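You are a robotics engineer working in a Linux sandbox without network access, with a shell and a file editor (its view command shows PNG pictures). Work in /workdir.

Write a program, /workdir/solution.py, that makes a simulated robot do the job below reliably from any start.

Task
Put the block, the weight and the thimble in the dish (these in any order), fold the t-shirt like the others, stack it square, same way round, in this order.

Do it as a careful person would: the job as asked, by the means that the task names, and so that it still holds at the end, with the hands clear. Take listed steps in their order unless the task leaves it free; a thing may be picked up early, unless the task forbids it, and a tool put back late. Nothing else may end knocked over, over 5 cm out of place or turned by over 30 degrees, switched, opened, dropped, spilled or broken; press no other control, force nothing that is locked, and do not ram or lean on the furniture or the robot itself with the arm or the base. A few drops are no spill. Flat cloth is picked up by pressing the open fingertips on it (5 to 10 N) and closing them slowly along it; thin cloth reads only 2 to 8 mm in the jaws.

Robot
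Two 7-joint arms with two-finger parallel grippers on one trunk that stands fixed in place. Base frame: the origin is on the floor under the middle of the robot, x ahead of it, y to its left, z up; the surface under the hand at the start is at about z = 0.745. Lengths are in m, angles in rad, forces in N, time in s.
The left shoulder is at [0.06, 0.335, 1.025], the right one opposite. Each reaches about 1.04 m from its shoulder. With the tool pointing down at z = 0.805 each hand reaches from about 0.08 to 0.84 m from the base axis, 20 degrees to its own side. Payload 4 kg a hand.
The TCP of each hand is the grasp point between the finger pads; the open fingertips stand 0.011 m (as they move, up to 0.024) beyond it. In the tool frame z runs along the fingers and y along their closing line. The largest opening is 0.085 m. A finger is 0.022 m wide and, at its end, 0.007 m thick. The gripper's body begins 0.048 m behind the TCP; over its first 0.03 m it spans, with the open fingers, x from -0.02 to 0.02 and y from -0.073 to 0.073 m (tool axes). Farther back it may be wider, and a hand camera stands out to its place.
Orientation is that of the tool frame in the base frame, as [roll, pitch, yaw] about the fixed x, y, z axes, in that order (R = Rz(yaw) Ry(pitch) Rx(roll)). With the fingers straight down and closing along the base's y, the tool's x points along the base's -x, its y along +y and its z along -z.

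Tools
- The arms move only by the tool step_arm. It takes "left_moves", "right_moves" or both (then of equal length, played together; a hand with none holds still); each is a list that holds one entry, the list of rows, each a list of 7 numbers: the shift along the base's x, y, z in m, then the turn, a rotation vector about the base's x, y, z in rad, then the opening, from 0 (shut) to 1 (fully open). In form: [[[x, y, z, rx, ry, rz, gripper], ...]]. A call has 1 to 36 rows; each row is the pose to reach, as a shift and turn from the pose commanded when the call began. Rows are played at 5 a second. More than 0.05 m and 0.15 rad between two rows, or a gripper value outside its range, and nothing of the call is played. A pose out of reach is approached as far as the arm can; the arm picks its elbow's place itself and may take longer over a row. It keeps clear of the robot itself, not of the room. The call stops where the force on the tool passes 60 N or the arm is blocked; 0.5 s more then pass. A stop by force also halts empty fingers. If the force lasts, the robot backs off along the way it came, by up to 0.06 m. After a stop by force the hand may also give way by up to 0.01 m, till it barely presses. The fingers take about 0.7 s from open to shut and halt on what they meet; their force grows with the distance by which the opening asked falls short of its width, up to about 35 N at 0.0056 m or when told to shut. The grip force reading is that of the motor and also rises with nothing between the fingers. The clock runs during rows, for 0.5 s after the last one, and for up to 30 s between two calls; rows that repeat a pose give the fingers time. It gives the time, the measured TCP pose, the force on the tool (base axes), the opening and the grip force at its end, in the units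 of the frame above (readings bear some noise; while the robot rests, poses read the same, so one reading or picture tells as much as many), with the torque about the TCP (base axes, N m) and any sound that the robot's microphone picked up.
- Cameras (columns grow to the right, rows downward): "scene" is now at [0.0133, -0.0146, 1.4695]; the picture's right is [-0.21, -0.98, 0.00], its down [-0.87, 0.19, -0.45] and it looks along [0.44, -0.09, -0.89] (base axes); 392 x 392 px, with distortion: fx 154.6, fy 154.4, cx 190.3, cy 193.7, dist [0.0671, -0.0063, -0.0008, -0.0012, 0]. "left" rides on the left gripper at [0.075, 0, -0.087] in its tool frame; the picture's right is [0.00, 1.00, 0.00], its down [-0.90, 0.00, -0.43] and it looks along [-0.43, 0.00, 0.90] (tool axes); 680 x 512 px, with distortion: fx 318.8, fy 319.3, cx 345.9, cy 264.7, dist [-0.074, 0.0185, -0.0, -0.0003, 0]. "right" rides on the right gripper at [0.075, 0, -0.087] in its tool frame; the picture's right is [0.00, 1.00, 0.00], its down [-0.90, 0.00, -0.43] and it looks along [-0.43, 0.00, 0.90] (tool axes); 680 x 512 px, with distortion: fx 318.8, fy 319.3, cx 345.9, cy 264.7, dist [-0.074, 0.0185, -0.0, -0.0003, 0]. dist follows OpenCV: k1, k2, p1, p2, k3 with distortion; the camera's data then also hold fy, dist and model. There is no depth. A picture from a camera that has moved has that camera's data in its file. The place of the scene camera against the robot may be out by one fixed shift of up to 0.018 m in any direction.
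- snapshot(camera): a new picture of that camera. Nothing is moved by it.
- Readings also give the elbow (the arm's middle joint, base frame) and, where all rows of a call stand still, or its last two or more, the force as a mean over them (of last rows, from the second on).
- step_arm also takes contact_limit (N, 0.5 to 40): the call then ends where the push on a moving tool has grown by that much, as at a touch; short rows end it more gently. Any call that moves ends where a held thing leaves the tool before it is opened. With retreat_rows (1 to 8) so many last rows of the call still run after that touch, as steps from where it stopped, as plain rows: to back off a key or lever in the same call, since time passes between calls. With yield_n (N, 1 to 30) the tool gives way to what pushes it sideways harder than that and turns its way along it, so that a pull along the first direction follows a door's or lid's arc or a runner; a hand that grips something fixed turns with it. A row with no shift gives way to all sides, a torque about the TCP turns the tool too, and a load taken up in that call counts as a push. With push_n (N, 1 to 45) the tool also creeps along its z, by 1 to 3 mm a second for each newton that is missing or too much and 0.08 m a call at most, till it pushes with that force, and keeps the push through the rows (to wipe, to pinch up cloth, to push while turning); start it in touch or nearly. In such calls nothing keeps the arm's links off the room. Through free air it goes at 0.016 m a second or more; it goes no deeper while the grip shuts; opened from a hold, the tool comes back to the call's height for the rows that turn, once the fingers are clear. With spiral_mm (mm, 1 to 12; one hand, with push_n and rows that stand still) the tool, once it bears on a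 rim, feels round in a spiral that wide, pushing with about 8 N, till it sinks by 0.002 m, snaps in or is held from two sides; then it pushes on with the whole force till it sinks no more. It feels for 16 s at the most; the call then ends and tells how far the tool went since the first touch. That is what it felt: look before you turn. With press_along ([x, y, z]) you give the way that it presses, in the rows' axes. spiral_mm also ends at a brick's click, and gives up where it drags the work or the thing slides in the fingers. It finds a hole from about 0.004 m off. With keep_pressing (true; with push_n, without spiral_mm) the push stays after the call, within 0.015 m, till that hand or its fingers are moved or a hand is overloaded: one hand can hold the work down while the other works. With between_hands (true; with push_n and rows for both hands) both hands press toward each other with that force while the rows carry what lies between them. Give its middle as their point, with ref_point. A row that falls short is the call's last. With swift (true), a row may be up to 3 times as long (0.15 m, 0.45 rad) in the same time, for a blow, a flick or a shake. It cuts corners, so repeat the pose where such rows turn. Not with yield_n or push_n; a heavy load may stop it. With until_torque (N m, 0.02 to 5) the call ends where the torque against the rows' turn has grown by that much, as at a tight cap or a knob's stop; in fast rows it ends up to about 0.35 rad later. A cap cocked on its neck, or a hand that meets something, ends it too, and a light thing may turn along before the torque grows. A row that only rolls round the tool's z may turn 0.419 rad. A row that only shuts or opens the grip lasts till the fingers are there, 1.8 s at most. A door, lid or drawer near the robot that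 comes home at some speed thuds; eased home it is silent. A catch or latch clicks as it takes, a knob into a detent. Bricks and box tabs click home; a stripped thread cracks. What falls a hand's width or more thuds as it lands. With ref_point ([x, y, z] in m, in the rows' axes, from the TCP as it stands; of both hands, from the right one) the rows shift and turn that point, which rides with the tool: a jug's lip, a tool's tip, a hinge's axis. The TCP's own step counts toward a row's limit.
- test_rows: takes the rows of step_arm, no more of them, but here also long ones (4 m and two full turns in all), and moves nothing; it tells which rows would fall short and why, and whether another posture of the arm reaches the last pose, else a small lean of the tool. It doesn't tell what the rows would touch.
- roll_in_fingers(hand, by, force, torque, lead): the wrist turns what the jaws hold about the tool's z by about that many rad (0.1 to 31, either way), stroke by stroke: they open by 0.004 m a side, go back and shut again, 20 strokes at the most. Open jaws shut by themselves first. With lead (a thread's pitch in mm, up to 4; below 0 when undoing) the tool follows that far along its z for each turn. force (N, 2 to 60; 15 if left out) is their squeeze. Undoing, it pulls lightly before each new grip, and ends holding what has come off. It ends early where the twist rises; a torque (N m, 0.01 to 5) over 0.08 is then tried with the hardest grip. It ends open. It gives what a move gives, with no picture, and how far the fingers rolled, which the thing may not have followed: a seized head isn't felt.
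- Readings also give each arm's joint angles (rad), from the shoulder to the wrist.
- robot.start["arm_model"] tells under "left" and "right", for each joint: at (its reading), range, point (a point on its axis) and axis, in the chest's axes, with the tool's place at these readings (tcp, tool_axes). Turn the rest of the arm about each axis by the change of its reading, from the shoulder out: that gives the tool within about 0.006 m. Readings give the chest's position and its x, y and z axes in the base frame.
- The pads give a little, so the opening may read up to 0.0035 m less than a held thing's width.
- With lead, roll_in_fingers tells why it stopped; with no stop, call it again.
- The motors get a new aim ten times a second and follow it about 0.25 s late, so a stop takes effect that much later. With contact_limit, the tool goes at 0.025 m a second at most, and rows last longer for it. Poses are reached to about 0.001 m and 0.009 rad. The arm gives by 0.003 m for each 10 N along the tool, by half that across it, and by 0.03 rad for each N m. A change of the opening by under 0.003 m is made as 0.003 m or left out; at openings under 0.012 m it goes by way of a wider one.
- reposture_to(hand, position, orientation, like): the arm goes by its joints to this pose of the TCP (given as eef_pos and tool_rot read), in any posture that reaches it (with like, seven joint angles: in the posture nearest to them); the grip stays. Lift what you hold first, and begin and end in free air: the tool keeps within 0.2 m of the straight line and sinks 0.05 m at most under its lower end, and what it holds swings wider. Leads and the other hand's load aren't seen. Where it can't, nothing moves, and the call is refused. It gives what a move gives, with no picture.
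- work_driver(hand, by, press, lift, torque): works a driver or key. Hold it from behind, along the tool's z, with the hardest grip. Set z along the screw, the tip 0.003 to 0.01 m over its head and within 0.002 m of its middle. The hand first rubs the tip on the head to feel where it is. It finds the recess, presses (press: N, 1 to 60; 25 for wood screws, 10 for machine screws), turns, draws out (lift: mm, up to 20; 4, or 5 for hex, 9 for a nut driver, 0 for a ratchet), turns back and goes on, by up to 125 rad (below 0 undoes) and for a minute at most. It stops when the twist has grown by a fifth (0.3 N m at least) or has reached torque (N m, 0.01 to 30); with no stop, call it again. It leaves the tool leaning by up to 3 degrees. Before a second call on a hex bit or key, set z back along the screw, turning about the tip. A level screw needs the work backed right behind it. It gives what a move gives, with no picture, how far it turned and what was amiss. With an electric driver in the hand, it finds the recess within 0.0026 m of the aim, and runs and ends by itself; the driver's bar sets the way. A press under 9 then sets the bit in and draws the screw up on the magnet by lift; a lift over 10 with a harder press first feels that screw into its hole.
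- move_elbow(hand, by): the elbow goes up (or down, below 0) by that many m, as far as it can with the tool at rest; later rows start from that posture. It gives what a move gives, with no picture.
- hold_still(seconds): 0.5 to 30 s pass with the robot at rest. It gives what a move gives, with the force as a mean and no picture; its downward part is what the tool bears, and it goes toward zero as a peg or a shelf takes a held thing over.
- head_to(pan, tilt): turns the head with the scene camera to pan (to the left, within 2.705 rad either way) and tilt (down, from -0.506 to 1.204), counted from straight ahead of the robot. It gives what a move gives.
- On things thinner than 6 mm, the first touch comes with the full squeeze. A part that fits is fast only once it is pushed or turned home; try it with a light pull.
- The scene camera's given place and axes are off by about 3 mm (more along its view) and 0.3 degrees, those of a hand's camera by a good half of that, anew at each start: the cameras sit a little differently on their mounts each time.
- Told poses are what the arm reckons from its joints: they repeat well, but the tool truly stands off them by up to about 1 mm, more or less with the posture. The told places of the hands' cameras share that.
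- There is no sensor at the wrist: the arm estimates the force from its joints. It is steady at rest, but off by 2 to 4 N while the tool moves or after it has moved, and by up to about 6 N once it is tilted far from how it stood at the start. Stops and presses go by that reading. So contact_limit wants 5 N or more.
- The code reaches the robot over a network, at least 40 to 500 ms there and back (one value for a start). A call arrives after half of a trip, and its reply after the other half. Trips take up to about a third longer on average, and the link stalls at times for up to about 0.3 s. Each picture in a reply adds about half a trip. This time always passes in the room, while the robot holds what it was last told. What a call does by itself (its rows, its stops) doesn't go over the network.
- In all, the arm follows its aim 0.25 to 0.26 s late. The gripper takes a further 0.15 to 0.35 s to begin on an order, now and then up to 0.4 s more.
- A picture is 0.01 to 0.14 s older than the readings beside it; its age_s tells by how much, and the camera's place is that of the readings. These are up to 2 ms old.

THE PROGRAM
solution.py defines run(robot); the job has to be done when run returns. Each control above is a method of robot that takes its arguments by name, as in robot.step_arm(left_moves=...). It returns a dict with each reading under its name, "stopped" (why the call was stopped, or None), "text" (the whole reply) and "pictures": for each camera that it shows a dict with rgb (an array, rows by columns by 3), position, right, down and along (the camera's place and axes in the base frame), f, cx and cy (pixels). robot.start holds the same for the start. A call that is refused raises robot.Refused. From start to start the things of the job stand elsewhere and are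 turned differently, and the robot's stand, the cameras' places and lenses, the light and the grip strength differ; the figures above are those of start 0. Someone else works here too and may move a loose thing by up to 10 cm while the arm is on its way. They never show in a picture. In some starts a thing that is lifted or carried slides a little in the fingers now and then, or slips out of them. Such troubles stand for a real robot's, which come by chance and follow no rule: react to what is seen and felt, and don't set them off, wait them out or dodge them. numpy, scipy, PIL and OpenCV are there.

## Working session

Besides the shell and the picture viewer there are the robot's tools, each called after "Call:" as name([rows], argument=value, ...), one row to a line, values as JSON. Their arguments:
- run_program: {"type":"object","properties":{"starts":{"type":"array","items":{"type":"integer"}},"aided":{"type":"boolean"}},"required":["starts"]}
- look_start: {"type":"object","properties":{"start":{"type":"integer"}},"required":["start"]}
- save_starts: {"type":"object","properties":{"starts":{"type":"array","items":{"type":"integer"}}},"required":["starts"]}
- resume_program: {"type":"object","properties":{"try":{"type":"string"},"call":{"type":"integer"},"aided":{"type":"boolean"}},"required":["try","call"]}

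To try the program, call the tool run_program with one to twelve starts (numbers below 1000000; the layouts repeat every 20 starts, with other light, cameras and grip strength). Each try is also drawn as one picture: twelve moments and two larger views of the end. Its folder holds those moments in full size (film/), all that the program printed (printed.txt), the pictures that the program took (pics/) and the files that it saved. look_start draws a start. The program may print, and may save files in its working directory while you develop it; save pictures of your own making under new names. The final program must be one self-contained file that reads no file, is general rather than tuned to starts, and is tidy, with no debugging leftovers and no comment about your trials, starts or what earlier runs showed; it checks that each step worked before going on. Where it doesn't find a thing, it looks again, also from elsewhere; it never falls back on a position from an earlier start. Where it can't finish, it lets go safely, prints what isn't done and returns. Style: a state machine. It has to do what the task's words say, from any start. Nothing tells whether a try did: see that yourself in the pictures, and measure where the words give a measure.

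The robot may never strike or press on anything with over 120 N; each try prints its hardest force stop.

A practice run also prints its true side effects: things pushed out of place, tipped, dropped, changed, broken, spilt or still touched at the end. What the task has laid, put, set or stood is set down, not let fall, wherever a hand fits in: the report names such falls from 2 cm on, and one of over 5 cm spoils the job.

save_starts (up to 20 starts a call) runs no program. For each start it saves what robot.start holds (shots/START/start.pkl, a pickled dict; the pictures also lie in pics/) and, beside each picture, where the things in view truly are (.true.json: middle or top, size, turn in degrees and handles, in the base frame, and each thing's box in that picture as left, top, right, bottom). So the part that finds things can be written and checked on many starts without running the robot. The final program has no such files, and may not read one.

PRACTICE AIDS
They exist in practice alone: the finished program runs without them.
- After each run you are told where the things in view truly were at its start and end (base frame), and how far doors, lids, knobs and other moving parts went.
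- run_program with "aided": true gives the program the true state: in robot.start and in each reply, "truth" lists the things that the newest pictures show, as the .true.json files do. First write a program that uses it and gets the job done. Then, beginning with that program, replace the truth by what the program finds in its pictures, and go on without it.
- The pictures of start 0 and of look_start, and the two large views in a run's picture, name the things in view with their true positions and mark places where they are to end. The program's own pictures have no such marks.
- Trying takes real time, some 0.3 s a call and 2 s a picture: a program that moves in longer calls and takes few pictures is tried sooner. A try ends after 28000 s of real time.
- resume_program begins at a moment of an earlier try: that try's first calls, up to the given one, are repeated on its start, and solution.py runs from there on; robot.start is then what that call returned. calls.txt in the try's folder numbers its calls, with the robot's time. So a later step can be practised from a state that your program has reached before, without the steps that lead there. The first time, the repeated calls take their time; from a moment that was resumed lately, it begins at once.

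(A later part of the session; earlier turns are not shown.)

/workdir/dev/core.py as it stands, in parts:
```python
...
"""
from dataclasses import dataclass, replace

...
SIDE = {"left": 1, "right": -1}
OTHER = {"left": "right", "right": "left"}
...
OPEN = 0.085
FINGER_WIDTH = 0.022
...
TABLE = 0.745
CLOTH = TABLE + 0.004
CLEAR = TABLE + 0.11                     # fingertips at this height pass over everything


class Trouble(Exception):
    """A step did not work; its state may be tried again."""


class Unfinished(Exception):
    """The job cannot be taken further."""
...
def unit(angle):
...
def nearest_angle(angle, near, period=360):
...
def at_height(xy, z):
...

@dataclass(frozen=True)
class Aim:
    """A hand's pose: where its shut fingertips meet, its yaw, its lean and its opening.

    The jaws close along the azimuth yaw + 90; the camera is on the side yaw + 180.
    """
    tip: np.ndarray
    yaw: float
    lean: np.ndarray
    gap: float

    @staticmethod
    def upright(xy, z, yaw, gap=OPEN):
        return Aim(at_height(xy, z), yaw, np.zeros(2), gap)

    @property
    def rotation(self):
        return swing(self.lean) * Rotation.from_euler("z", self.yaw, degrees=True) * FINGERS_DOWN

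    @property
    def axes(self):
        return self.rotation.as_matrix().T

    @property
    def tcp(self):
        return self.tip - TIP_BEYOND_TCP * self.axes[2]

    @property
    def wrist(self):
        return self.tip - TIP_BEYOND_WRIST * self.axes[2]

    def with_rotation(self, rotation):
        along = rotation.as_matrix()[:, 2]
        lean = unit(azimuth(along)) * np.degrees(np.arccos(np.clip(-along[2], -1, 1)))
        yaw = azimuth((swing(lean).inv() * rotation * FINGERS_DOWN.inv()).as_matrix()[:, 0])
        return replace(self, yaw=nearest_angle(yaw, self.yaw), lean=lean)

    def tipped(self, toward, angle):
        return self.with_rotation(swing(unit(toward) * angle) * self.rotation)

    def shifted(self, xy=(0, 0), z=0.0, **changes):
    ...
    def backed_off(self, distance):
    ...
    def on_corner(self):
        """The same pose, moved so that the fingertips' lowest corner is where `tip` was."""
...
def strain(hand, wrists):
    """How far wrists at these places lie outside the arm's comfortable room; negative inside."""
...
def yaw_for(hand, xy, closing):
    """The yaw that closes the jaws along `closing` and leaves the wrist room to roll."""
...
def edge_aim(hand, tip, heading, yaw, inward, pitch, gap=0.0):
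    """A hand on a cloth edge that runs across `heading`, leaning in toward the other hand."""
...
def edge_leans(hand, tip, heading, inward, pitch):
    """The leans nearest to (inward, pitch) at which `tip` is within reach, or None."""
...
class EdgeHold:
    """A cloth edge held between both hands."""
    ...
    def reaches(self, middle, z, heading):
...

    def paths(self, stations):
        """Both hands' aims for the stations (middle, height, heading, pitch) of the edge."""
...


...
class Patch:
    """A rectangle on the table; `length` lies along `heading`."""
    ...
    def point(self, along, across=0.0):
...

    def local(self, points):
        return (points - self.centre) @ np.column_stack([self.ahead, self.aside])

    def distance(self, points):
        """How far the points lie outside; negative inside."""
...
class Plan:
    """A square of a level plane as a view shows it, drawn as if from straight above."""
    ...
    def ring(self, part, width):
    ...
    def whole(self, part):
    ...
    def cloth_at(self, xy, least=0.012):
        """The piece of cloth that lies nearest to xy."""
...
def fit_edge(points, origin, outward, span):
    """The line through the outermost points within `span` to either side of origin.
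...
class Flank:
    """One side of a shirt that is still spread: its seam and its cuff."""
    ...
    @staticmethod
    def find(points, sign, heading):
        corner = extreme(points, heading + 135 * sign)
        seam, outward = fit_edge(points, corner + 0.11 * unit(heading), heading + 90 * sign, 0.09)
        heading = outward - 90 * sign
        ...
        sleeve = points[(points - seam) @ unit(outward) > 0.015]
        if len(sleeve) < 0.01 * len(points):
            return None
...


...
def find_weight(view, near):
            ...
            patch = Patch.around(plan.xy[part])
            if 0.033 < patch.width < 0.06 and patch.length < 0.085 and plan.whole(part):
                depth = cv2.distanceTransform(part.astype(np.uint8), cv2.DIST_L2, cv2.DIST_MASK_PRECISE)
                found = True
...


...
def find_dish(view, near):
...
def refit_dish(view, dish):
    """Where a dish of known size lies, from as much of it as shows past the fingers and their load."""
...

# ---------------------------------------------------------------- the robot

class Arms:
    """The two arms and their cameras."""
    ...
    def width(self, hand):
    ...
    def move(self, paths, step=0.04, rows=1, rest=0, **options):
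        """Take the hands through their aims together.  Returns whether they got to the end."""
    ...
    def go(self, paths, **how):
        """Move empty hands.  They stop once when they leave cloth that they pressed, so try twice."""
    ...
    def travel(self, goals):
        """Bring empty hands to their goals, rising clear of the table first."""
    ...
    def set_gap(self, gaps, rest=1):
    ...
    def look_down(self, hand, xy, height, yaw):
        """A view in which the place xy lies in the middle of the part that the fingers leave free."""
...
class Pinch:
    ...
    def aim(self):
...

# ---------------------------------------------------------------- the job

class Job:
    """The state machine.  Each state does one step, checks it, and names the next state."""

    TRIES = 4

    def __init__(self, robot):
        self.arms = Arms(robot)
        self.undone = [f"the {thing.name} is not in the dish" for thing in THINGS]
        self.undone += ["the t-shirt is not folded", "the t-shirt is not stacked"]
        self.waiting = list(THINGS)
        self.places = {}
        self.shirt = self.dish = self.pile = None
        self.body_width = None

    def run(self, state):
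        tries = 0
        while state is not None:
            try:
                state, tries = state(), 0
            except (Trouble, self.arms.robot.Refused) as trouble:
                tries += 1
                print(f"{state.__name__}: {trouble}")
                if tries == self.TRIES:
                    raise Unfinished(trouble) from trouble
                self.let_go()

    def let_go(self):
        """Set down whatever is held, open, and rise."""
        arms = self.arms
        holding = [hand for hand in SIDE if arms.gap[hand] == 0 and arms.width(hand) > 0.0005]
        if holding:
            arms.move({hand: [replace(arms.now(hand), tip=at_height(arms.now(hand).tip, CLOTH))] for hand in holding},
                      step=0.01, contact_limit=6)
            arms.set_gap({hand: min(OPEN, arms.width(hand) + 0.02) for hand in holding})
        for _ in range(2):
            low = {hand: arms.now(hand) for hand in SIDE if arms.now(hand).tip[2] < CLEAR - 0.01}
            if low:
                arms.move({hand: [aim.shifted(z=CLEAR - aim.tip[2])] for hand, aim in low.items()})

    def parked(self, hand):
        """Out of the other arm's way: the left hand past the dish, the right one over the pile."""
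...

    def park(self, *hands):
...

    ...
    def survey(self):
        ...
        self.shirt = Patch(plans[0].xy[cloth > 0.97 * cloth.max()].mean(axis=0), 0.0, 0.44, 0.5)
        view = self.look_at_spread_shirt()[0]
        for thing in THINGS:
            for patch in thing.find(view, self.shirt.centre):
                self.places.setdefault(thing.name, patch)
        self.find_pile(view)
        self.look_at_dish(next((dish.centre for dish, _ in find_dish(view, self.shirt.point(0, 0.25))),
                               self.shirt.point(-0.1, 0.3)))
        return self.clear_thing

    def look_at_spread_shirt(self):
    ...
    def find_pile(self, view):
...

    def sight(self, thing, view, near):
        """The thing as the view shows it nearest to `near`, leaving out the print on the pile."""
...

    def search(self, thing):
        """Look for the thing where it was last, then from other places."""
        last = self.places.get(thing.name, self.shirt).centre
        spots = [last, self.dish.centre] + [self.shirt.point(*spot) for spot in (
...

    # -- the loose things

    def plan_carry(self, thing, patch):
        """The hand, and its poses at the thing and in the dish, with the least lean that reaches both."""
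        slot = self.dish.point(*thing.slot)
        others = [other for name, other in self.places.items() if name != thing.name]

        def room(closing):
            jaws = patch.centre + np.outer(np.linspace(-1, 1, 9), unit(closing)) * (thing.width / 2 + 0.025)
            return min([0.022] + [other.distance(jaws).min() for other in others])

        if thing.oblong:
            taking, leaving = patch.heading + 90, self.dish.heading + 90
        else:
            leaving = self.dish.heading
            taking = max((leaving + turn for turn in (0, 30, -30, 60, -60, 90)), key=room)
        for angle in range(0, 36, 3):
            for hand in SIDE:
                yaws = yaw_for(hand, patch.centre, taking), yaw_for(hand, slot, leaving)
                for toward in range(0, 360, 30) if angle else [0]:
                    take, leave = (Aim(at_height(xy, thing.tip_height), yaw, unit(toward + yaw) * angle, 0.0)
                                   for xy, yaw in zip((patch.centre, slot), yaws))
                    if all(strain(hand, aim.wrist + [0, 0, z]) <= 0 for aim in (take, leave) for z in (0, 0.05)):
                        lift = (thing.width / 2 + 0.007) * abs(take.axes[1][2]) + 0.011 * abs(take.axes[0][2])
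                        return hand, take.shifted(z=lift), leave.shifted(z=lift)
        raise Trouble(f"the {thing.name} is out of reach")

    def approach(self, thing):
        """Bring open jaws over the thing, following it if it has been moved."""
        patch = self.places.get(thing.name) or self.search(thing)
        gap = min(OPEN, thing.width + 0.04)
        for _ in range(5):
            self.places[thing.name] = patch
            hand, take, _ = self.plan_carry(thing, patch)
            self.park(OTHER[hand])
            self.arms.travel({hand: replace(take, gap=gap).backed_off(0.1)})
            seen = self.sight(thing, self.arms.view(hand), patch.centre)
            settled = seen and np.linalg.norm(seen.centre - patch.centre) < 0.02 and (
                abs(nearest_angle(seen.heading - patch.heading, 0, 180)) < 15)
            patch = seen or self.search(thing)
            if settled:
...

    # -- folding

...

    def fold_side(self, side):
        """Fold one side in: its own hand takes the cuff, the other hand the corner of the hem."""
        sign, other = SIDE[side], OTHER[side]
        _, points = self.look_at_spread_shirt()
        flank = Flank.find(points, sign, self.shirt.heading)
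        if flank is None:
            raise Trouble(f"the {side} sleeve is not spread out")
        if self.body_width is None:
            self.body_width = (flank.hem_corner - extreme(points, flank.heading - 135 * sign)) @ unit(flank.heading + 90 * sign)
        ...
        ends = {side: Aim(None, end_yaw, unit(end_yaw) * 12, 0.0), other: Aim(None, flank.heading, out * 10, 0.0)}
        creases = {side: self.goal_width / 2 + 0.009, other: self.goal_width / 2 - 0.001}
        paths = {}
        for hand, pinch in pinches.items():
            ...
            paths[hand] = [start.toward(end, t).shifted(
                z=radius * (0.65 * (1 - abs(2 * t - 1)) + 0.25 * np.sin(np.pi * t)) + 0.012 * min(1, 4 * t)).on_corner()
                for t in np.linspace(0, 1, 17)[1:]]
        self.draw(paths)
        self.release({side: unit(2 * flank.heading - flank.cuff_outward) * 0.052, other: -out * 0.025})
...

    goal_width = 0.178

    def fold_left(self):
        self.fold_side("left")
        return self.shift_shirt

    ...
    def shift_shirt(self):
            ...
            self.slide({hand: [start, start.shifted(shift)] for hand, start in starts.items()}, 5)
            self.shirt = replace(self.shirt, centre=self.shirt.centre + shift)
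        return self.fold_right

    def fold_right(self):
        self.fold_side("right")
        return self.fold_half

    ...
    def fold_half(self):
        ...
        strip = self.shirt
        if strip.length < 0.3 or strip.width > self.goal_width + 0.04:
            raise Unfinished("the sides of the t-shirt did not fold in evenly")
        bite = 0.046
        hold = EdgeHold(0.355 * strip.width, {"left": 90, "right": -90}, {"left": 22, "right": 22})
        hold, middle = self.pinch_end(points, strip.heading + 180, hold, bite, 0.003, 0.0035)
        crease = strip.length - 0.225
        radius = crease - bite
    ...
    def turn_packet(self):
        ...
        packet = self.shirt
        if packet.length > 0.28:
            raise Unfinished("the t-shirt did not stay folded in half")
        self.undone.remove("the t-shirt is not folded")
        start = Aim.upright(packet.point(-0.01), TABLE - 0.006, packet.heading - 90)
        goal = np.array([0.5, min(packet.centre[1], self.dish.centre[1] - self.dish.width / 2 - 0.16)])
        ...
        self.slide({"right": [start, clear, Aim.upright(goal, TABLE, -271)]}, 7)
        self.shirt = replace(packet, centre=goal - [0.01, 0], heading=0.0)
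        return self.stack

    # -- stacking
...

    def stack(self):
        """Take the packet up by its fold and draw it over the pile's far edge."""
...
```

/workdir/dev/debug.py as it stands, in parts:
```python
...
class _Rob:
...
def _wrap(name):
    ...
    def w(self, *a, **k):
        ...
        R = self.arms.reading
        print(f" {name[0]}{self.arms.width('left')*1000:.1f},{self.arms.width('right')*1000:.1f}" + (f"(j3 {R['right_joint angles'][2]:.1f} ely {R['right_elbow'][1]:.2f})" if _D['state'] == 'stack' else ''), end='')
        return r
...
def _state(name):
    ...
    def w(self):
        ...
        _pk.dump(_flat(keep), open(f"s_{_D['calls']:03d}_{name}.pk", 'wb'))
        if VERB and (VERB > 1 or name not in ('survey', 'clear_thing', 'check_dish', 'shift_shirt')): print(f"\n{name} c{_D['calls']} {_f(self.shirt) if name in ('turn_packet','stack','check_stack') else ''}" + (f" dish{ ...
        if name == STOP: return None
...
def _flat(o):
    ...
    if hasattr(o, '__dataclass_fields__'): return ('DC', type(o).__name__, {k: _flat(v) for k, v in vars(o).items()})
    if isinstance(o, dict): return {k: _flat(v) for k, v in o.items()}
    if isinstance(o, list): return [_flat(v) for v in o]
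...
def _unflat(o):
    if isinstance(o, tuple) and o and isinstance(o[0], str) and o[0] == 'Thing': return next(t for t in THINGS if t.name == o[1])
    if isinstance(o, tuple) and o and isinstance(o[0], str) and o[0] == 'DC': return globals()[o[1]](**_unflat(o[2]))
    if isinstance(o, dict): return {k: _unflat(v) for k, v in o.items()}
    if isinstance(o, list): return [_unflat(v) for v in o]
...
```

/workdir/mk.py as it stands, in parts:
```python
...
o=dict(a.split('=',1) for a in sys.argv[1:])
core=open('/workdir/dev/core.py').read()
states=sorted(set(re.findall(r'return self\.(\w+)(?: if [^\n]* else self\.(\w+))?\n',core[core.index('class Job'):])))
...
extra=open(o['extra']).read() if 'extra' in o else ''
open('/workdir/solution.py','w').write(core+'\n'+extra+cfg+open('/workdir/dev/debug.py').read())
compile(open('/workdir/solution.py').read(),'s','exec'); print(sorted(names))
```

```bash
cd /workdir; python - <<'EOF'
s=open('dev/core.py').read()
def rep(a,b):
    global s
    assert s.count(a)==1,(a,s.count(a)); s=s.replace(a,b)
def between(a,b,new):
    global s
    i=s.index(a); j=s.index(b,i) if b else len(s); s=s[:i]+new+s[j:]
rep("from dataclasses import","from collections import Counter\nfrom contextlib import suppress\nfrom dataclasses import")
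rep('''CLEAR = TABLE + 0.11                     # fingertips at this height pass over everything
''','''RIM = TABLE + 0.02
PILE_TOP = TABLE + 0.042
CLEAR = TABLE + 0.11                     # fingertips at this height pass over everything
FOLDED_LENGTH, FOLDED_WIDTH = 0.225, 0.178
''')
rep('''    """A step did not work; its state may be tried again."""
''','''    """A step did not work.  Its state is tried again, or else the earlier state `redo`."""

    def __init__(self, reason, redo=None):
        super().__init__(reason)
        self.redo = redo
''')
between('    def paths(self, stations):','@dataclass(frozen=True)\nclass Patch','''    def paths(self, stations, right_stations=None):
        """Both hands' aims for the stations (middle, height, heading, pitch) of the edge."""
        paths = {hand: [] for hand in SIDE}
        for pair in zip(stations, right_stations or stations):
            pitch = pair[0][3]
            for hand, (middle, z, heading, _) in zip(SIDE, pair):
                tip = self.tip(hand, middle, z, heading)
                leans = edge_leans(hand, tip, heading, self.inward[hand], pitch)
                if leans is None:
                    raise Trouble(f"the cloth would be out of the {hand} hand's reach")
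                pitch = min(leans[1], 60)
                paths[hand].append(edge_aim(hand, tip, heading, self.yaw[hand], *leans))
        return paths


''')
rep('''    def local(self, points):''','''    def turned(self, angle, about):
        """The rectangle turned about the point on its axis that lies `about` ahead of its centre."""
        return replace(self, centre=self.point(about) - about * unit(self.heading + angle),
                       heading=self.heading + angle)

    def local(self, points):''')
rep('''            if 0.033 < patch.width < 0.06 and patch.length < 0.085 and plan.whole(part):
''','''            on_table = (plan.teal | (shade > 0.45))[plan.ring(part, 0.015)].mean() > 0.6
            if 0.033 < patch.width < 0.06 and patch.length < 0.085 and on_table and plan.whole(part):
''')
rep('''    def find(points, sign, heading):
''','''    def find(points, sign, heading):
        """The flank on that side, or None if no sleeve stands out there."""
''')
rep('''        if len(sleeve) < 0.01 * len(points):''','''        if len(sleeve) < 0.025 * len(points):''')
between('@dataclass(frozen=True)\nclass Thing','# ---------------------------------------------------------------- the robot','''@dataclass(frozen=True)
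class Thing:
    """A loose thing: how it is found, its size, how low it is gripped and its place in the dish."""
    name: str
    find: callable
    length: float
    width: float
    height: float
    tip_height: float
    slot: tuple

    @property
    def oblong(self):
        return self.length > 2 * self.width

    def at(self, centre, heading):
        return Patch(centre, heading, self.length, self.width)

    def axis(self, patch):
        """Points along its middle line."""
        return np.array([patch.point(share * (self.length - self.width)) for share in np.linspace(-0.5, 0.5, 5)])

    def finger_marks(self, centre, closing, gap):
        """Points under the two fingers, on their way in from that gap."""
        outs = np.linspace(self.width / 2 + 0.003, gap / 2 + 0.009, 6)
        return np.array([centre + sign * out * unit(closing) + side * unit(closing + 90)
                         for sign in (1, -1) for out in outs for side in np.linspace(-0.5, 0.5, 5) * FINGER_WIDTH])


THINGS = (
    Thing("block", find_block, 0.15, 0.045, 0.035, TABLE + 0.009, (0.0, 0.022)),
    Thing("weight", find_weight, 0.044, 0.044, 0.036, TABLE + 0.006, (-0.04, -0.027)),
    Thing("thimble", find_thimble, 0.021, 0.021, 0.024, TABLE + 0.007, (0.05, -0.028)),
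)


''')
between('class Job:','    def parked(self','''class Job:
    """The state machine.  Each state does one step, checks it, and names the next state."""

    TRIES = 6

    def __init__(self, robot):
        self.arms = Arms(robot)
        self.waiting = list(THINGS)
        self.folded = self.stacked = False
        self.places = {}
        self.shirt = self.dish = self.pile = self.pile_home = self.body_width = None

    def not_done(self):
        return ([f"the {thing.name} is not in the dish" for thing in self.waiting]
                + ["the t-shirt is not folded"] * (not self.folded)
                + ["the t-shirt is not stacked square on the pile"] * (not self.stacked))

    def run(self, state):
        setbacks = Counter()
        while state is not None:
            try:
                state = state()
            except (Trouble, self.arms.robot.Refused) as trouble:
                print(f"{state.__name__}: {trouble}")
                step = state.__name__, len(self.waiting)
                setbacks[step] += 1
                if setbacks[step] == self.TRIES:
                    raise Unfinished(trouble) from trouble
                self.let_go()
                state = getattr(trouble, "redo", None) or state

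    def let_go(self):
        """Set down whatever is held, open, and rise."""
        arms = self.arms
        troubles = Trouble, arms.robot.Refused
        holding = [hand for hand in SIDE if arms.gap[hand] == 0 and arms.width(hand) > 0.0005]
        if holding:
            with suppress(*troubles):
                arms.move({hand: [replace(arms.now(hand), tip=at_height(arms.now(hand).tip, CLOTH))]
                           for hand in holding}, step=0.01, contact_limit=6)
            with suppress(*troubles):
                arms.set_gap({hand: min(OPEN, arms.width(hand) + 0.02) for hand in holding})
        for hand in [*SIDE] * 2:
            now = arms.now(hand)
            if now.tip[2] < CLEAR - 0.01:
                with suppress(*troubles):
                    arms.move({hand: [now.shifted(z=CLEAR - now.tip[2])]})

''')
rep('''            for patch in thing.find(view, self.shirt.centre):
                self.places.setdefault(thing.name, patch)
        self.find_pile(view)
''','''            if patch := self.sight(thing, view, self.shirt.centre):
                self.places[thing] = patch
''')
rep('''        view = self.look_at_spread_shirt()[0]
''','''        view = self.look_at_spread_shirt()[0]
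        self.find_pile(view)
''')
between('    def sight(self','    def search(self','''    def others(self, thing):
        return {other: patch for other, patch in self.places.items() if other is not thing}

    def sight(self, thing, view, near):
        """The thing as the view shows it nearest to `near`, leaving out spots on the pile or on larger things."""
        taken = [patch for other, patch in self.others(thing).items() if other.width > 2 * thing.width]
        found = [patch for patch in thing.find(view, near)
                 if all(other.distance(patch.centre) > 0.005 for other in taken + [self.pile] if other)]
        return min(found, key=lambda patch: np.linalg.norm(patch.centre - near), default=None)

''')
rep("self.places.get(thing.name, self.shirt)","self.places.get(thing, self.shirt)")
between('    # -- the loose things','    # -- folding','''    # -- the loose things

    def room(self, thing, points):
        """How far the points keep from the dish's rim and the other things, counted up to a centimetre."""
        rim = np.abs(self.dish.distance(points) + 0.003).min() - 0.003
        return min(0.01, rim, *(other.distance(points).min() for other in self.others(thing).values()))

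    def in_dish(self, thing, patch):
        return self.dish.distance(thing.axis(patch)).max() < 0.002 - thing.width / 2

    def well_placed(self, thing, patch):
        """Whether the thing lies in the dish and leaves room for those to come."""
        strays = np.abs(self.dish.local(thing.axis(patch))[:, 1] - thing.slot[1]).max()
        return self.in_dish(thing, patch) and (strays < 0.012 or not thing.oblong or len(self.waiting) == 1)

    def free_slot(self, thing):
        """The thing's place in the dish, moved along it if something else lies there."""
        along, across = thing.slot

        def merit(shift):
            marks = thing.finger_marks(self.dish.point(along + shift, across), self.dish.heading, thing.width + 0.01)
            return self.room(thing, marks) - 0.01 * abs(shift)

        shifts = [0.0] if thing.oblong else [s for s in np.arange(-0.14, 0.14, 0.005) if abs(along + s) < 0.075]
        return along + max(shifts, key=merit), across

    def plan_carry(self, thing, patch):
        """The hand, and its poses at the thing and in the dish, with the least lean that reaches both."""
        slot = self.dish.point(*self.free_slot(thing))
        if thing.oblong:
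            closings, leaving = [patch.heading + 90], self.dish.heading + 90
        else:
            leaving = self.dish.heading
            closings = [leaving + turn for turn in (0, 30, -30, 60, -60, 90)]
        taking, gap = max(((closing, thing.width + play) for play in (0.04, 0.028, 0.018) for closing in closings),
                          key=lambda grip: self.room(thing, thing.finger_marks(patch.centre, *grip)) + 0.25 * grip[1])
        for angle in range(0, 36, 3):
            for hand in SIDE:
                yaws = yaw_for(hand, patch.centre, taking), yaw_for(hand, slot, leaving)
                for toward in range(0, 360, 30) if angle else [0]:
                    take, leave = (Aim(at_height(xy, thing.tip_height), yaw, unit(toward + yaw) * angle, 0.0)
                                   for xy, yaw in zip((patch.centre, slot), yaws))
                    if all(strain(hand, aim.wrist + [0, 0, z]) <= 0 for aim in (take, leave) for z in (0, 0.05)):
                        lift = (thing.width / 2 + 0.007) * abs(take.axes[1][2]) + 0.011 * abs(take.axes[0][2])
                        return hand, take.shifted(z=lift, gap=gap), leave.shifted(z=lift)
        raise Trouble(f"the {thing.name} is out of reach")

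    def approach(self, thing):
        """Bring open jaws over the thing, following it if it has been moved.  None if it needs no carrying."""
        patch = self.places.get(thing) or self.search(thing)
        for _ in range(5):
            self.places[thing] = patch
            hand, take, _ = self.plan_carry(thing, patch)
            self.park(OTHER[hand])
            self.arms.travel({hand: replace(take, gap=OPEN).backed_off(0.1)})
            view = self.arms.view(hand)
            if self.dish.distance(patch.centre) < 0.04:
                self.dish = refit_dish(view, self.dish) or self.dish
            seen = self.sight(thing, view, patch.centre)
            settled = seen and np.linalg.norm(seen.centre - patch.centre) < 0.02 and (
                abs(nearest_angle(seen.heading - patch.heading, 0, 180)) < 15)
            patch = self.places[thing] = seen or self.search(thing)
            if self.well_placed(thing, patch):
                return None
            carry = self.plan_carry(thing, patch)
            if settled and carry[0] == hand:
                return carry
        raise Trouble(f"the {thing.name} does not stay where it was seen")

    def pick(self, thing, hand, take):
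        """Grip the thing.  Returns by how much the fingers stayed higher than planned, as on the dish's rim."""
        arms = self.arms
        arms.go({hand: [take.backed_off(0.045)]}, rest=1)
        if not thing.oblong:
            seen = self.sight(thing, arms.view(hand), take.tip[:2])
            if seen is None or np.linalg.norm(seen.centre - take.tip[:2]) > 0.02:
                raise Trouble(f"the {thing.name} is no longer under the hand")
            take = take.shifted((seen.centre - take.tip[:2]) / 2)
        arms.move({hand: [take]}, step=0.01, contact_limit=10)
        high = arms.now(hand).tip[2] - take.tip[2]
        if high > (0.02 if self.dish.distance(take.tip[:2]) < 0.05 else 0.006):
            raise Trouble(f"the fingers met something on their way down to the {thing.name}")
        arms.set_gap({hand: 0.0})
        if not 0.4 * thing.width < arms.width(hand) < thing.width + 0.012:
            raise Trouble(f"the jaws did not close on the {thing.name}")
        return high

    def carry(self, thing, hand, path, **how):
        arms = self.arms
        arrived = arms.move({hand: path}, **how)
        if arms.width(hand) < 0.4 * thing.width or "left the tool" in str(arms.reading["stopped"]):
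            self.places[thing] = self.search(thing, arms.now(hand).tip[:2], self.let_go)
            raise Trouble(f"the {thing.name} slipped out of the fingers")
        if not arrived and "contact_limit" not in how:
            raise Trouble(f"the hand was stopped with the {thing.name} in it")

    def place(self, thing, hand, leave):
        """Carry the thing low, so that a slip does little harm, and set it down in the dish."""
        arms = self.arms
        way = np.linspace(arms.now(hand).tip[:2], leave.tip[:2], 30)
        lift = max([RIM - CLOTH + 0.014] + [other.height + 0.006 for other, patch in self.others(thing).items()
                                            if patch.distance(way[2:-2]).min() < thing.length / 2])
        path = [arms.now(hand).shifted(z=lift), leave.shifted(z=lift)]
        slot = self.dish.local(leave.tip[:2])
        for _ in range(4):
            self.carry(thing, hand, path, step=0.03, rest=1)
            dish = refit_dish(arms.view(hand), self.dish)
            if dish is None:
                raise Trouble("the dish is not under the hand", redo=self.seek_dish)
            shift = dish.point(*slot) - leave.tip[:2]
            leave = leave.shifted(shift, yaw=leave.yaw + dish.heading - self.dish.heading)
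            self.dish, path = dish, [leave.shifted(z=lift)]
            if np.linalg.norm(shift) < 0.015:
                break
        self.carry(thing, hand, path, rest=1)
        self.carry(thing, hand, [leave.shifted(z=-0.006)], step=0.005, contact_limit=6)
        arms.set_gap({hand: arms.width(hand) + 0.009})
        self.places[thing] = thing.at(leave.tip[:2], dish.heading)
        arms.go({hand: [arms.now(hand).backed_off(0.05)]}, step=0.02)

    def seek_dish(self):
        self.look_at_dish(self.dish.centre if self.dish else self.shirt.point(-0.1, 0.3))
        return self.clear_thing

    def clear_thing(self):
        thing = self.waiting[0]
        if carry := self.approach(thing):
            hand, take, leave = carry
            high = self.pick(thing, hand, take)
            self.place(thing, hand, leave.shifted(z=max(high, 0.0)))
        self.waiting.pop(0)
        return self.clear_thing if self.waiting else self.check_dish

    def check_dish(self):
        view = self.look_at_dish(self.dish.centre)
        for thing in THINGS:
            self.places[thing] = self.sight(thing, view, self.places[thing].centre) or self.search(thing)
        self.waiting = [thing for thing in THINGS if not self.in_dish(thing, self.places[thing])]
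        if self.waiting:
            raise Trouble(f"the {self.waiting[0].name} is not well inside the dish", redo=self.clear_thing)
        return self.fold_left

''')
rep('''            self.places[thing] = self.search(thing, arms.now(hand).tip[:2], self.let_go)
''','''            self.places[thing] = replace(self.places[thing], centre=arms.now(hand).tip[:2])
''')
rep('''        self.look_at_dish(next((dish.centre for dish, _ in find_dish(view, self.shirt.point(0, 0.25))),
                               self.shirt.point(-0.1, 0.3)))
        return self.clear_thing
''','''        self.dish = next((dish for dish, _ in find_dish(view, self.shirt.point(0, 0.25))), None)
        return self.seek_dish
''')
# folding
between('    def fold_side(self, side):','        if self.body_width is None:','''    def fold_side(self, side, points):
        """Fold one side in: its own hand takes the cuff, the other hand the corner of the hem."""
        sign, other = SIDE[side], OTHER[side]
        flank = Flank.find(points, sign, self.shirt.heading)
        if flank is None:
            return
''')
rep('''        creases = {side: self.goal_width / 2 + 0.009, other: self.goal_width / 2 - 0.001}
''','''        creases = {side: FOLDED_WIDTH / 2 + 0.009, other: FOLDED_WIDTH / 2 - 0.001}
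        heights = {side: 0.015 if side == "left" else 0.026, other: 0.012}
''')
rep('''z=radius * (0.65 * (1 - abs(2 * t - 1)) + 0.25 * np.sin(np.pi * t)) + 0.012 * min(1, 4 * t)).on_corner()
''','''z=radius * (0.65 * (1 - abs(2 * t - 1)) + 0.25 * np.sin(np.pi * t))
                + max(0.012 * min(1, 4 * t), heights[hand] * t ** 2)).on_corner()
''')
rep('''    goal_width = 0.178

''','')
rep('''        self.fold_side("left")
''','''        self.fold_side("left", self.look_at_spread_shirt()[1])
''')
rep('''        self.fold_side("right")
''','''        _, points = self.look_at_spread_shirt()
        if Flank.find(points, SIDE["left"], self.shirt.heading):
            raise Trouble("the left sleeve did not stay folded in", redo=self.fold_left)
        self.fold_side("right", points)
''')
rep('''            self.shirt = replace(self.shirt, centre=self.shirt.centre + shift)
''','''            self.shirt = replace(self.shirt, centre=self.shirt.centre + shift)
            self.park(*SIDE)
''')
rep('''        if strip.length < 0.3 or strip.width > self.goal_width + 0.04:
            raise Unfinished("the sides of the t-shirt did not fold in evenly")
''','''        if strip.width > FOLDED_WIDTH + 0.04:
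            raise Trouble("the right side did not stay folded in", redo=self.fold_right)
        if strip.length < FOLDED_LENGTH + 0.05:
            return self.turn_packet
''')
s=s.replace("self.goal_width","FOLDED_WIDTH").replace("strip.length - 0.225","strip.length - FOLDED_LENGTH")
rep('''        if packet.length > 0.28:
            raise Unfinished("the t-shirt did not stay folded in half")
        self.undone.remove("the t-shirt is not folded")
''','''        if packet.length > FOLDED_LENGTH + 0.05:
            raise Trouble("the t-shirt did not stay folded in half", redo=self.fold_half)
        self.folded = True
''')
rep('''        self.shirt = replace(packet, centre=goal - [0.01, 0], heading=0.0)
        return self.stack
''','''        self.shirt = replace(packet, centre=goal - [0.01, 0], heading=0.0)
        return self.ease_pile
''')
between('    def stack(self):',None,'''    def ease_pile(self):
        """If the left hand cannot reach well past the pile, push the pile's far end a little toward it."""
        arms = self.arms
        for _ in range(3):
            self.look_at_pile()
            pile = self.pile
            home = self.pile_home = self.pile_home or pile
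            goals = [pile] + [goal for goal in (pile.turned(angle, -0.1) for angle in range(3, 21))
                              if goal.heading - home.heading < 20 and np.linalg.norm(goal.centre - home.centre) < 0.035]
            goal = next((goal for goal in goals if Laying.reach(goal) >= 0.036), goals[-1])
            if goal is pile:
                break
            side = -(pile.width + FINGER_WIDTH) / 2 - 0.006
            start, end = (Aim.upright(patch.point(0.075, across), TABLE + 0.006, patch.heading - 90, 0.0)
                          for patch, across in ((pile, side - 0.012), (goal, side)))
            arms.travel({"right": start.shifted(z=0.06)})
            if not arms.move({"right": [start]}, step=0.01, contact_limit=8):
                raise Trouble("the fingers met something beside the pile")
            arms.go({"right": [end, end.shifted(-0.012 * goal.aside)]}, step=0.006)
        else:
            self.look_at_pile()
        return self.stack

    def slant_on_pile(self):
        """By how much the far end of the packet, still held, is turned against the pile."""
        slants = []
        for hand in SIDE:
            plan = Plan(self.arms.view(hand), self.pile.point(0.1), PILE_TOP + 0.014, 0.17, 0.001)
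            points = plan.xy[plan.cloth_at(self.pile.point(0.06), 0.005)]
            slants.append(fit_edge(points, self.pile.centre, self.pile.heading, 0.075)[1] - self.pile.heading)
        return np.mean(slants)

    def stack(self):
        """Take the packet up by its fold and lay it on the pile, anew if it comes to lie askew."""
        points = self.look_at_folded(TABLE + 0.012)
        packet, pile = self.shirt, self.pile
        if max(abs(packet.length - FOLDED_LENGTH), abs(packet.width - FOLDED_WIDTH)) > 0.04:
            self.folded = False
            raise Unfinished("the folded t-shirt is out of shape")
        beyond = pile.length / 2 + Laying.reach(pile)
        if beyond < 0:
            raise Unfinished("the pile is out of the left hand's reach")
        hold, middle = self.pinch_end(points, packet.heading, Laying.hold_for(pile, beyond),
                                      Laying.BITE, 0.0063, 0.005)
        laying = Laying(hold, packet, middle, replace(pile, centre=pile.point(0, packet.local(middle)[1])))
        self.draw(laying.lift(), step=0.025)
        self.draw(laying.carry(), step=0.025, rest=3)
        for tries_left in (2, 1, 0):
            self.draw(laying.lower(), step=0.02, rest=1)
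            self.draw(laying.wipe(), step=0.015, rest=2)
            slant = self.slant_on_pile()
            if abs(slant) < 5 or not tries_left:
                break
            self.draw(laying.peel(), step=0.02, rest=4)
            laying.uneven += 1.4 * hold.half_span * np.radians(np.clip(slant, -12, 12))
        return self.leave_packet

    def leave_packet(self):
        if min(self.arms.width(hand) for hand in SIDE) < 0.012:
            self.release({hand: -self.pile.ahead * (Laying.BITE + 0.01) for hand in SIDE}, rise=-0.004)
        return self.check_stack

    def check_stack(self):
        self.park("left")
        view = self.arms.look_down("right", self.pile.centre, 0.29, self.pile.heading - 90)
        plan = Plan(view, self.pile.centre, PILE_TOP + 0.015, 0.3, 0.001)
        outline = self.pile.local(plan.xy[plan.cloth_at(self.pile.centre)])
        overhang = np.abs(np.percentile(outline, [0.1, 99.9], axis=0)) - [self.pile.length / 2, self.pile.width / 2]
        if np.abs(overhang).max() > 0.025:
            raise Unfinished(f"an edge lies {np.abs(overhang).max() * 100:.1f} cm off the pile's")
        self.stacked = True


def run(robot):
    job = Job(robot)
    try:
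        job.run(job.survey)
    except Unfinished as reason:
        job.let_go()
        print(f"Stopped because {reason}. Not done: {'; '.join(job.not_done())}.")
''')
rep('''# ---------------------------------------------------------------- the job
''','''class Laying:
    """The way of the packet, hanging by its fold from both hands, from the table onto the pile."""

    BITE = 0.042
    HOLD = EdgeHold(0.38 * FOLDED_WIDTH, {"left": 90, "right": -270}, {"left": 42, "right": 0})
    LOWEST = PILE_TOP + FOLDED_LENGTH - BITE - 0.04

    def __init__(self, hold, packet, middle, pile):
        self.hold, self.packet, self.middle, self.pile = hold, packet, middle, pile
        self.beyond = pile.length / 2 + self.reach(pile, hold)
        self.high = PILE_TOP + packet.length - self.BITE + 0.04
        self.uneven = 0.0            # how much more of the cloth the left hand has bitten off than the right

    @classmethod
    def reach(cls, pile, hold=HOLD):
        """How far past the pile's far edge the packet can be lowered, up to as far as is of use."""
        return next((past for past in np.arange(0.05, -0.12, -0.002)
                     if hold.reaches(pile.point(pile.length / 2 + past), cls.LOWEST, pile.heading)), -0.12)

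    @classmethod
    def hold_for(cls, pile, beyond):
        """The left hand leans inward no more than it will have to over the pile."""
        tip = cls.HOLD.tip("left", pile.point(beyond), cls.LOWEST, pile.heading)
        needed, _ = edge_leans("left", tip, pile.heading, 30, 30) or (42, 0)
        return replace(cls.HOLD, inward={"left": float(np.clip(needed, 30, 42)), "right": 0})

    def lift(self):
        packet = self.packet
        return self.hold.paths([(self.middle - back * packet.ahead, z, packet.heading, pitch) for back, z, pitch in (
            (0.03, TABLE + 0.075, -10), (0.06, TABLE + packet.length - self.BITE, 0), (0.06, self.high, 0))])

    def carry(self):
        start, end = self.middle - 0.06 * self.packet.ahead, self.pile.point(self.beyond)
        return self.hold.paths([(start + share * (end - start), self.high,
                                 self.packet.heading + share * (self.pile.heading - self.packet.heading), 30 * share)
                                for share in np.linspace(0, 1, 9)[1:]])

    def over_pile(self, numbers):
        """The paths through these stations, of which the first hangs high beyond the pile and the last lies on it."""
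        sides = []
        for sign in SIDE.values():
            bite = self.BITE + sign * self.uneven / 2
            drop, far, end = self.packet.length - bite, self.pile.length / 2, bite - self.packet.length / 2 + 0.004
            stations = [(self.beyond, drop + 0.04, 30), (self.beyond, drop - 0.022, 30),
                        (min(self.beyond, far - 0.008), drop - 0.037, 30), (min(self.beyond, far - 0.058), drop - 0.062, 30),
                        (end + 0.082, 0.085, 25), (end + 0.042, 0.05, 20), (end, 0.028, 10)]
            sides.append([(self.pile.point(along), PILE_TOP + z, self.pile.heading, pitch)
                          for along, z, pitch in (stations[number] for number in numbers)])
        return self.hold.paths(*sides)

    def lower(self):
        return self.over_pile([1])

    def wipe(self):
        """The pile's far edge wipes the hanging halves flat as they are drawn over it."""
        return self.over_pile([2, 3, 4, 5, 6])

    def peel(self):
        return self.over_pile([5, 4, 3, 0])


# ---------------------------------------------------------------- the job
''')
open('dev/core.py','w').write(s)

d=open('dev/debug.py').read()
d=d.replace("if isinstance(o, dict): return {k: _flat(v) for k, v in o.items()}","if isinstance(o, dict): return {_flat(k): _flat(v) for k, v in o.items()}")
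d=d.replace("if isinstance(o, dict): return {k: _unflat(v) for k, v in o.items()}","if isinstance(o, dict): return {_unflat(k): _unflat(v) for k, v in o.items()}")
d=d.replace("""    if isinstance(o, tuple) and o and isinstance(o[0], str) and o[0] == 'DC'""","""    if isinstance(o, tuple) and o and isinstance(o[0], str) and o[0] == 'DC'""")
d=d.replace("""('survey', 'clear_thing', 'check_dish', 'shift_shirt')""","""('survey', 'seek_dish', 'clear_thing', 'check_dish', 'shift_shirt', 'leave_packet')""")
d=d.replace(""" + (f"(j3 {R['right_joint angles'][2]:.1f} ely {R['right_elbow'][1]:.2f})" if _D['state'] == 'stack' else '')""","")
d=d.replace("""        print(f" {name[0]}""","""        if name == 'pinch' or _D.get('last') == 'pinch': print(f" {name[0]}""").replace("""        return r
    w.__name__ = name
    setattr(Job, name, w)
for _n in WRAP""","""        _D['last'] = name
        return r
    w.__name__ = name
    setattr(Job, name, w)
_slant = Job.slant_on_pile
def _sl(self):
    r = _slant(self)
    t = next((o for o in _D['truth'] or [] if o['name'] == 'yellow t-shirt'), None)
    print(f" slant {r:.1f}" + (f" neck{(self.pile.local(np.array(t['neck'][:2]))*1000).round()}" if t else ''), end='')
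    return r
Job.slant_on_pile = _sl
for _n in WRAP""")
open('dev/debug.py','w').write(d)
EOF
cat > dev/x5.py <<'EOF'
import random
_carry=Job.carry; _slipped=set()
def _c(self,thing,hand,path,**how):
    if len(path)==2 and thing.name not in _slipped and random.random()<0.8:
        _slipped.add(thing.name)
        d=np.linalg.norm(path[1].tip-path[0].tip); back=random.choice([0.0,0.015,0.03,0.04,0.05,0.06,0.075,0.09])
        t=max(0,1-back/d)
        self.arms.move({hand:[path[0],path[0].toward(path[1],t)]},step=0.03); self.arms.set_gap({hand:min(OPEN,thing.width+0.02)},rest=2); self.arms.move({hand:[self.arms.now(hand).shifted(z=0.05)]}); self.arms.set_gap({hand:0.0})
        print(f'[drop {thing.name} {back}]',end=' ')
        path=[self.arms.now(hand)]
    return _carry(self,thing,hand,path,**how)
Job.carry=_c
EOF
./mk.py extra=dev/x5.py verb=0 stop=fold_left; python -c "
import sys; sys.path.insert(0,'dev'); sys.path.insert(0,'tmp')
from core import *; from lay import layout
import time
for i in range(20):
    sh,p,T=layout(i); pile=Patch(np.array(p['centre'][:2])+[-0.002,0.003],p['yaw']+90,0.215,0.179)
    t=time.time(); r=[round(Laying.reach(pile.turned(a,-0.1))*1000) for a in (0,5,10,15,19)]
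    b=pile.length/2+Laying.reach(pile); h=Laying.hold_for(pile,b); pk=Patch(np.array([0.493,-0.07]),1,0.217,0.174)
    L=Laying(replace(h,half_span=0.058),pk,pk.point(0.066),pile)
    try: P=[L.lift(),L.carry(),L.lower(),L.wipe(),L.peel()]; e=P[3]['left'][-1].lean.round(),P[3]['right'][-1].lean.round()
    except Trouble as x: e=x
    print(i,r,h.inward['left'],round(L.beyond,3),e,round(time.time()-t,2))
"
```

```text
['check_dish', 'check_stack', 'clear_thing', 'ease_pile', 'fold_half', 'fold_left', 'fold_right', 'leave_packet', 'seek_dish', 'shift_shirt', 'stack', 'survey', 'turn_packet']
0 [50, 50, 50, 50, 50] 31.0 0.158 (array([  5., -32.]), array([10., -1.])) 0.05
1 [50, 50, 50, 50, 50] 39.0 0.158 (array([  9., -37.]), array([3., 1.])) 0.04
2 [50, 50, 50, 50, 50] 30.0 0.158 (array([  7., -31.]), array([8., 1.])) 0.04
3 [50, 50, 50, 50, 50] 30.0 0.158 (array([ 13., -27.]), array([ 0., -0.])) 0.04
4 [50, 50, 50, 50, 50] 30.0 0.158 (array([ 14., -28.]), array([10.,  2.])) 0.04
5 [50, 50, 50, 50, 50] 30.0 0.158 (array([ 21., -23.]), array([9., 4.])) 0.04
6 [50, 50, 50, 50, 50] 30.0 0.158 (array([  9., -30.]), array([2., 2.])) 0.04
7 [48, 50, 50, 50, 50] 41.0 0.148 (array([  1., -43.]), array([12., -2.])) 0.05
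8 [50, 50, 50, 50, 50] 42.0 0.158 (array([ 13., -41.]), array([11.,  1.])) 0.04
9 [50, 50, 50, 50, 50] 30.0 0.158 (array([  8., -30.]), array([10., -0.])) 0.04
10 [-30, -12, 10, 36, 50] 35.0 0.069 (array([ 14., -45.]), array([ 30., -10.])) 0.17
11 [50, 50, 50, 50, 50] 30.0 0.158 (array([  8., -30.]), array([10., -0.])) 0.04
12 [50, 50, 50, 50, 50] 31.0 0.158 (array([ 14., -29.]), array([10.,  2.])) 0.04
13 [50, 50, 50, 50, 50] 30.0 0.158 (array([ 10., -30.]), array([10.,  0.])) 0.05
14 [36, 50, 50, 50, 50] 42.0 0.133 (array([  9., -44.]), array([15., -1.])) 0.06
15 [50, 50, 50, 50, 50] 30.0 0.158 (array([ 13., -29.]), array([10.,  1.])) 0.04
16 [50, 50, 50, 50, 50] 40.0 0.158 (array([  7., -40.]), array([10., -0.])) 0.04
17 [50, 50, 50, 50, 50] 30.0 0.158 (array([  8., -30.]), array([6., 1.])) 0.04
18 [50, 50, 50, 50, 50] 30.0 0.158 (array([ 14., -28.]), array([10.,  2.])) 0.05
19 [50, 50, 50, 50, 50] 30.0 0.158 (array([ 18., -26.]), array([10.,  3.])) 0.05
```

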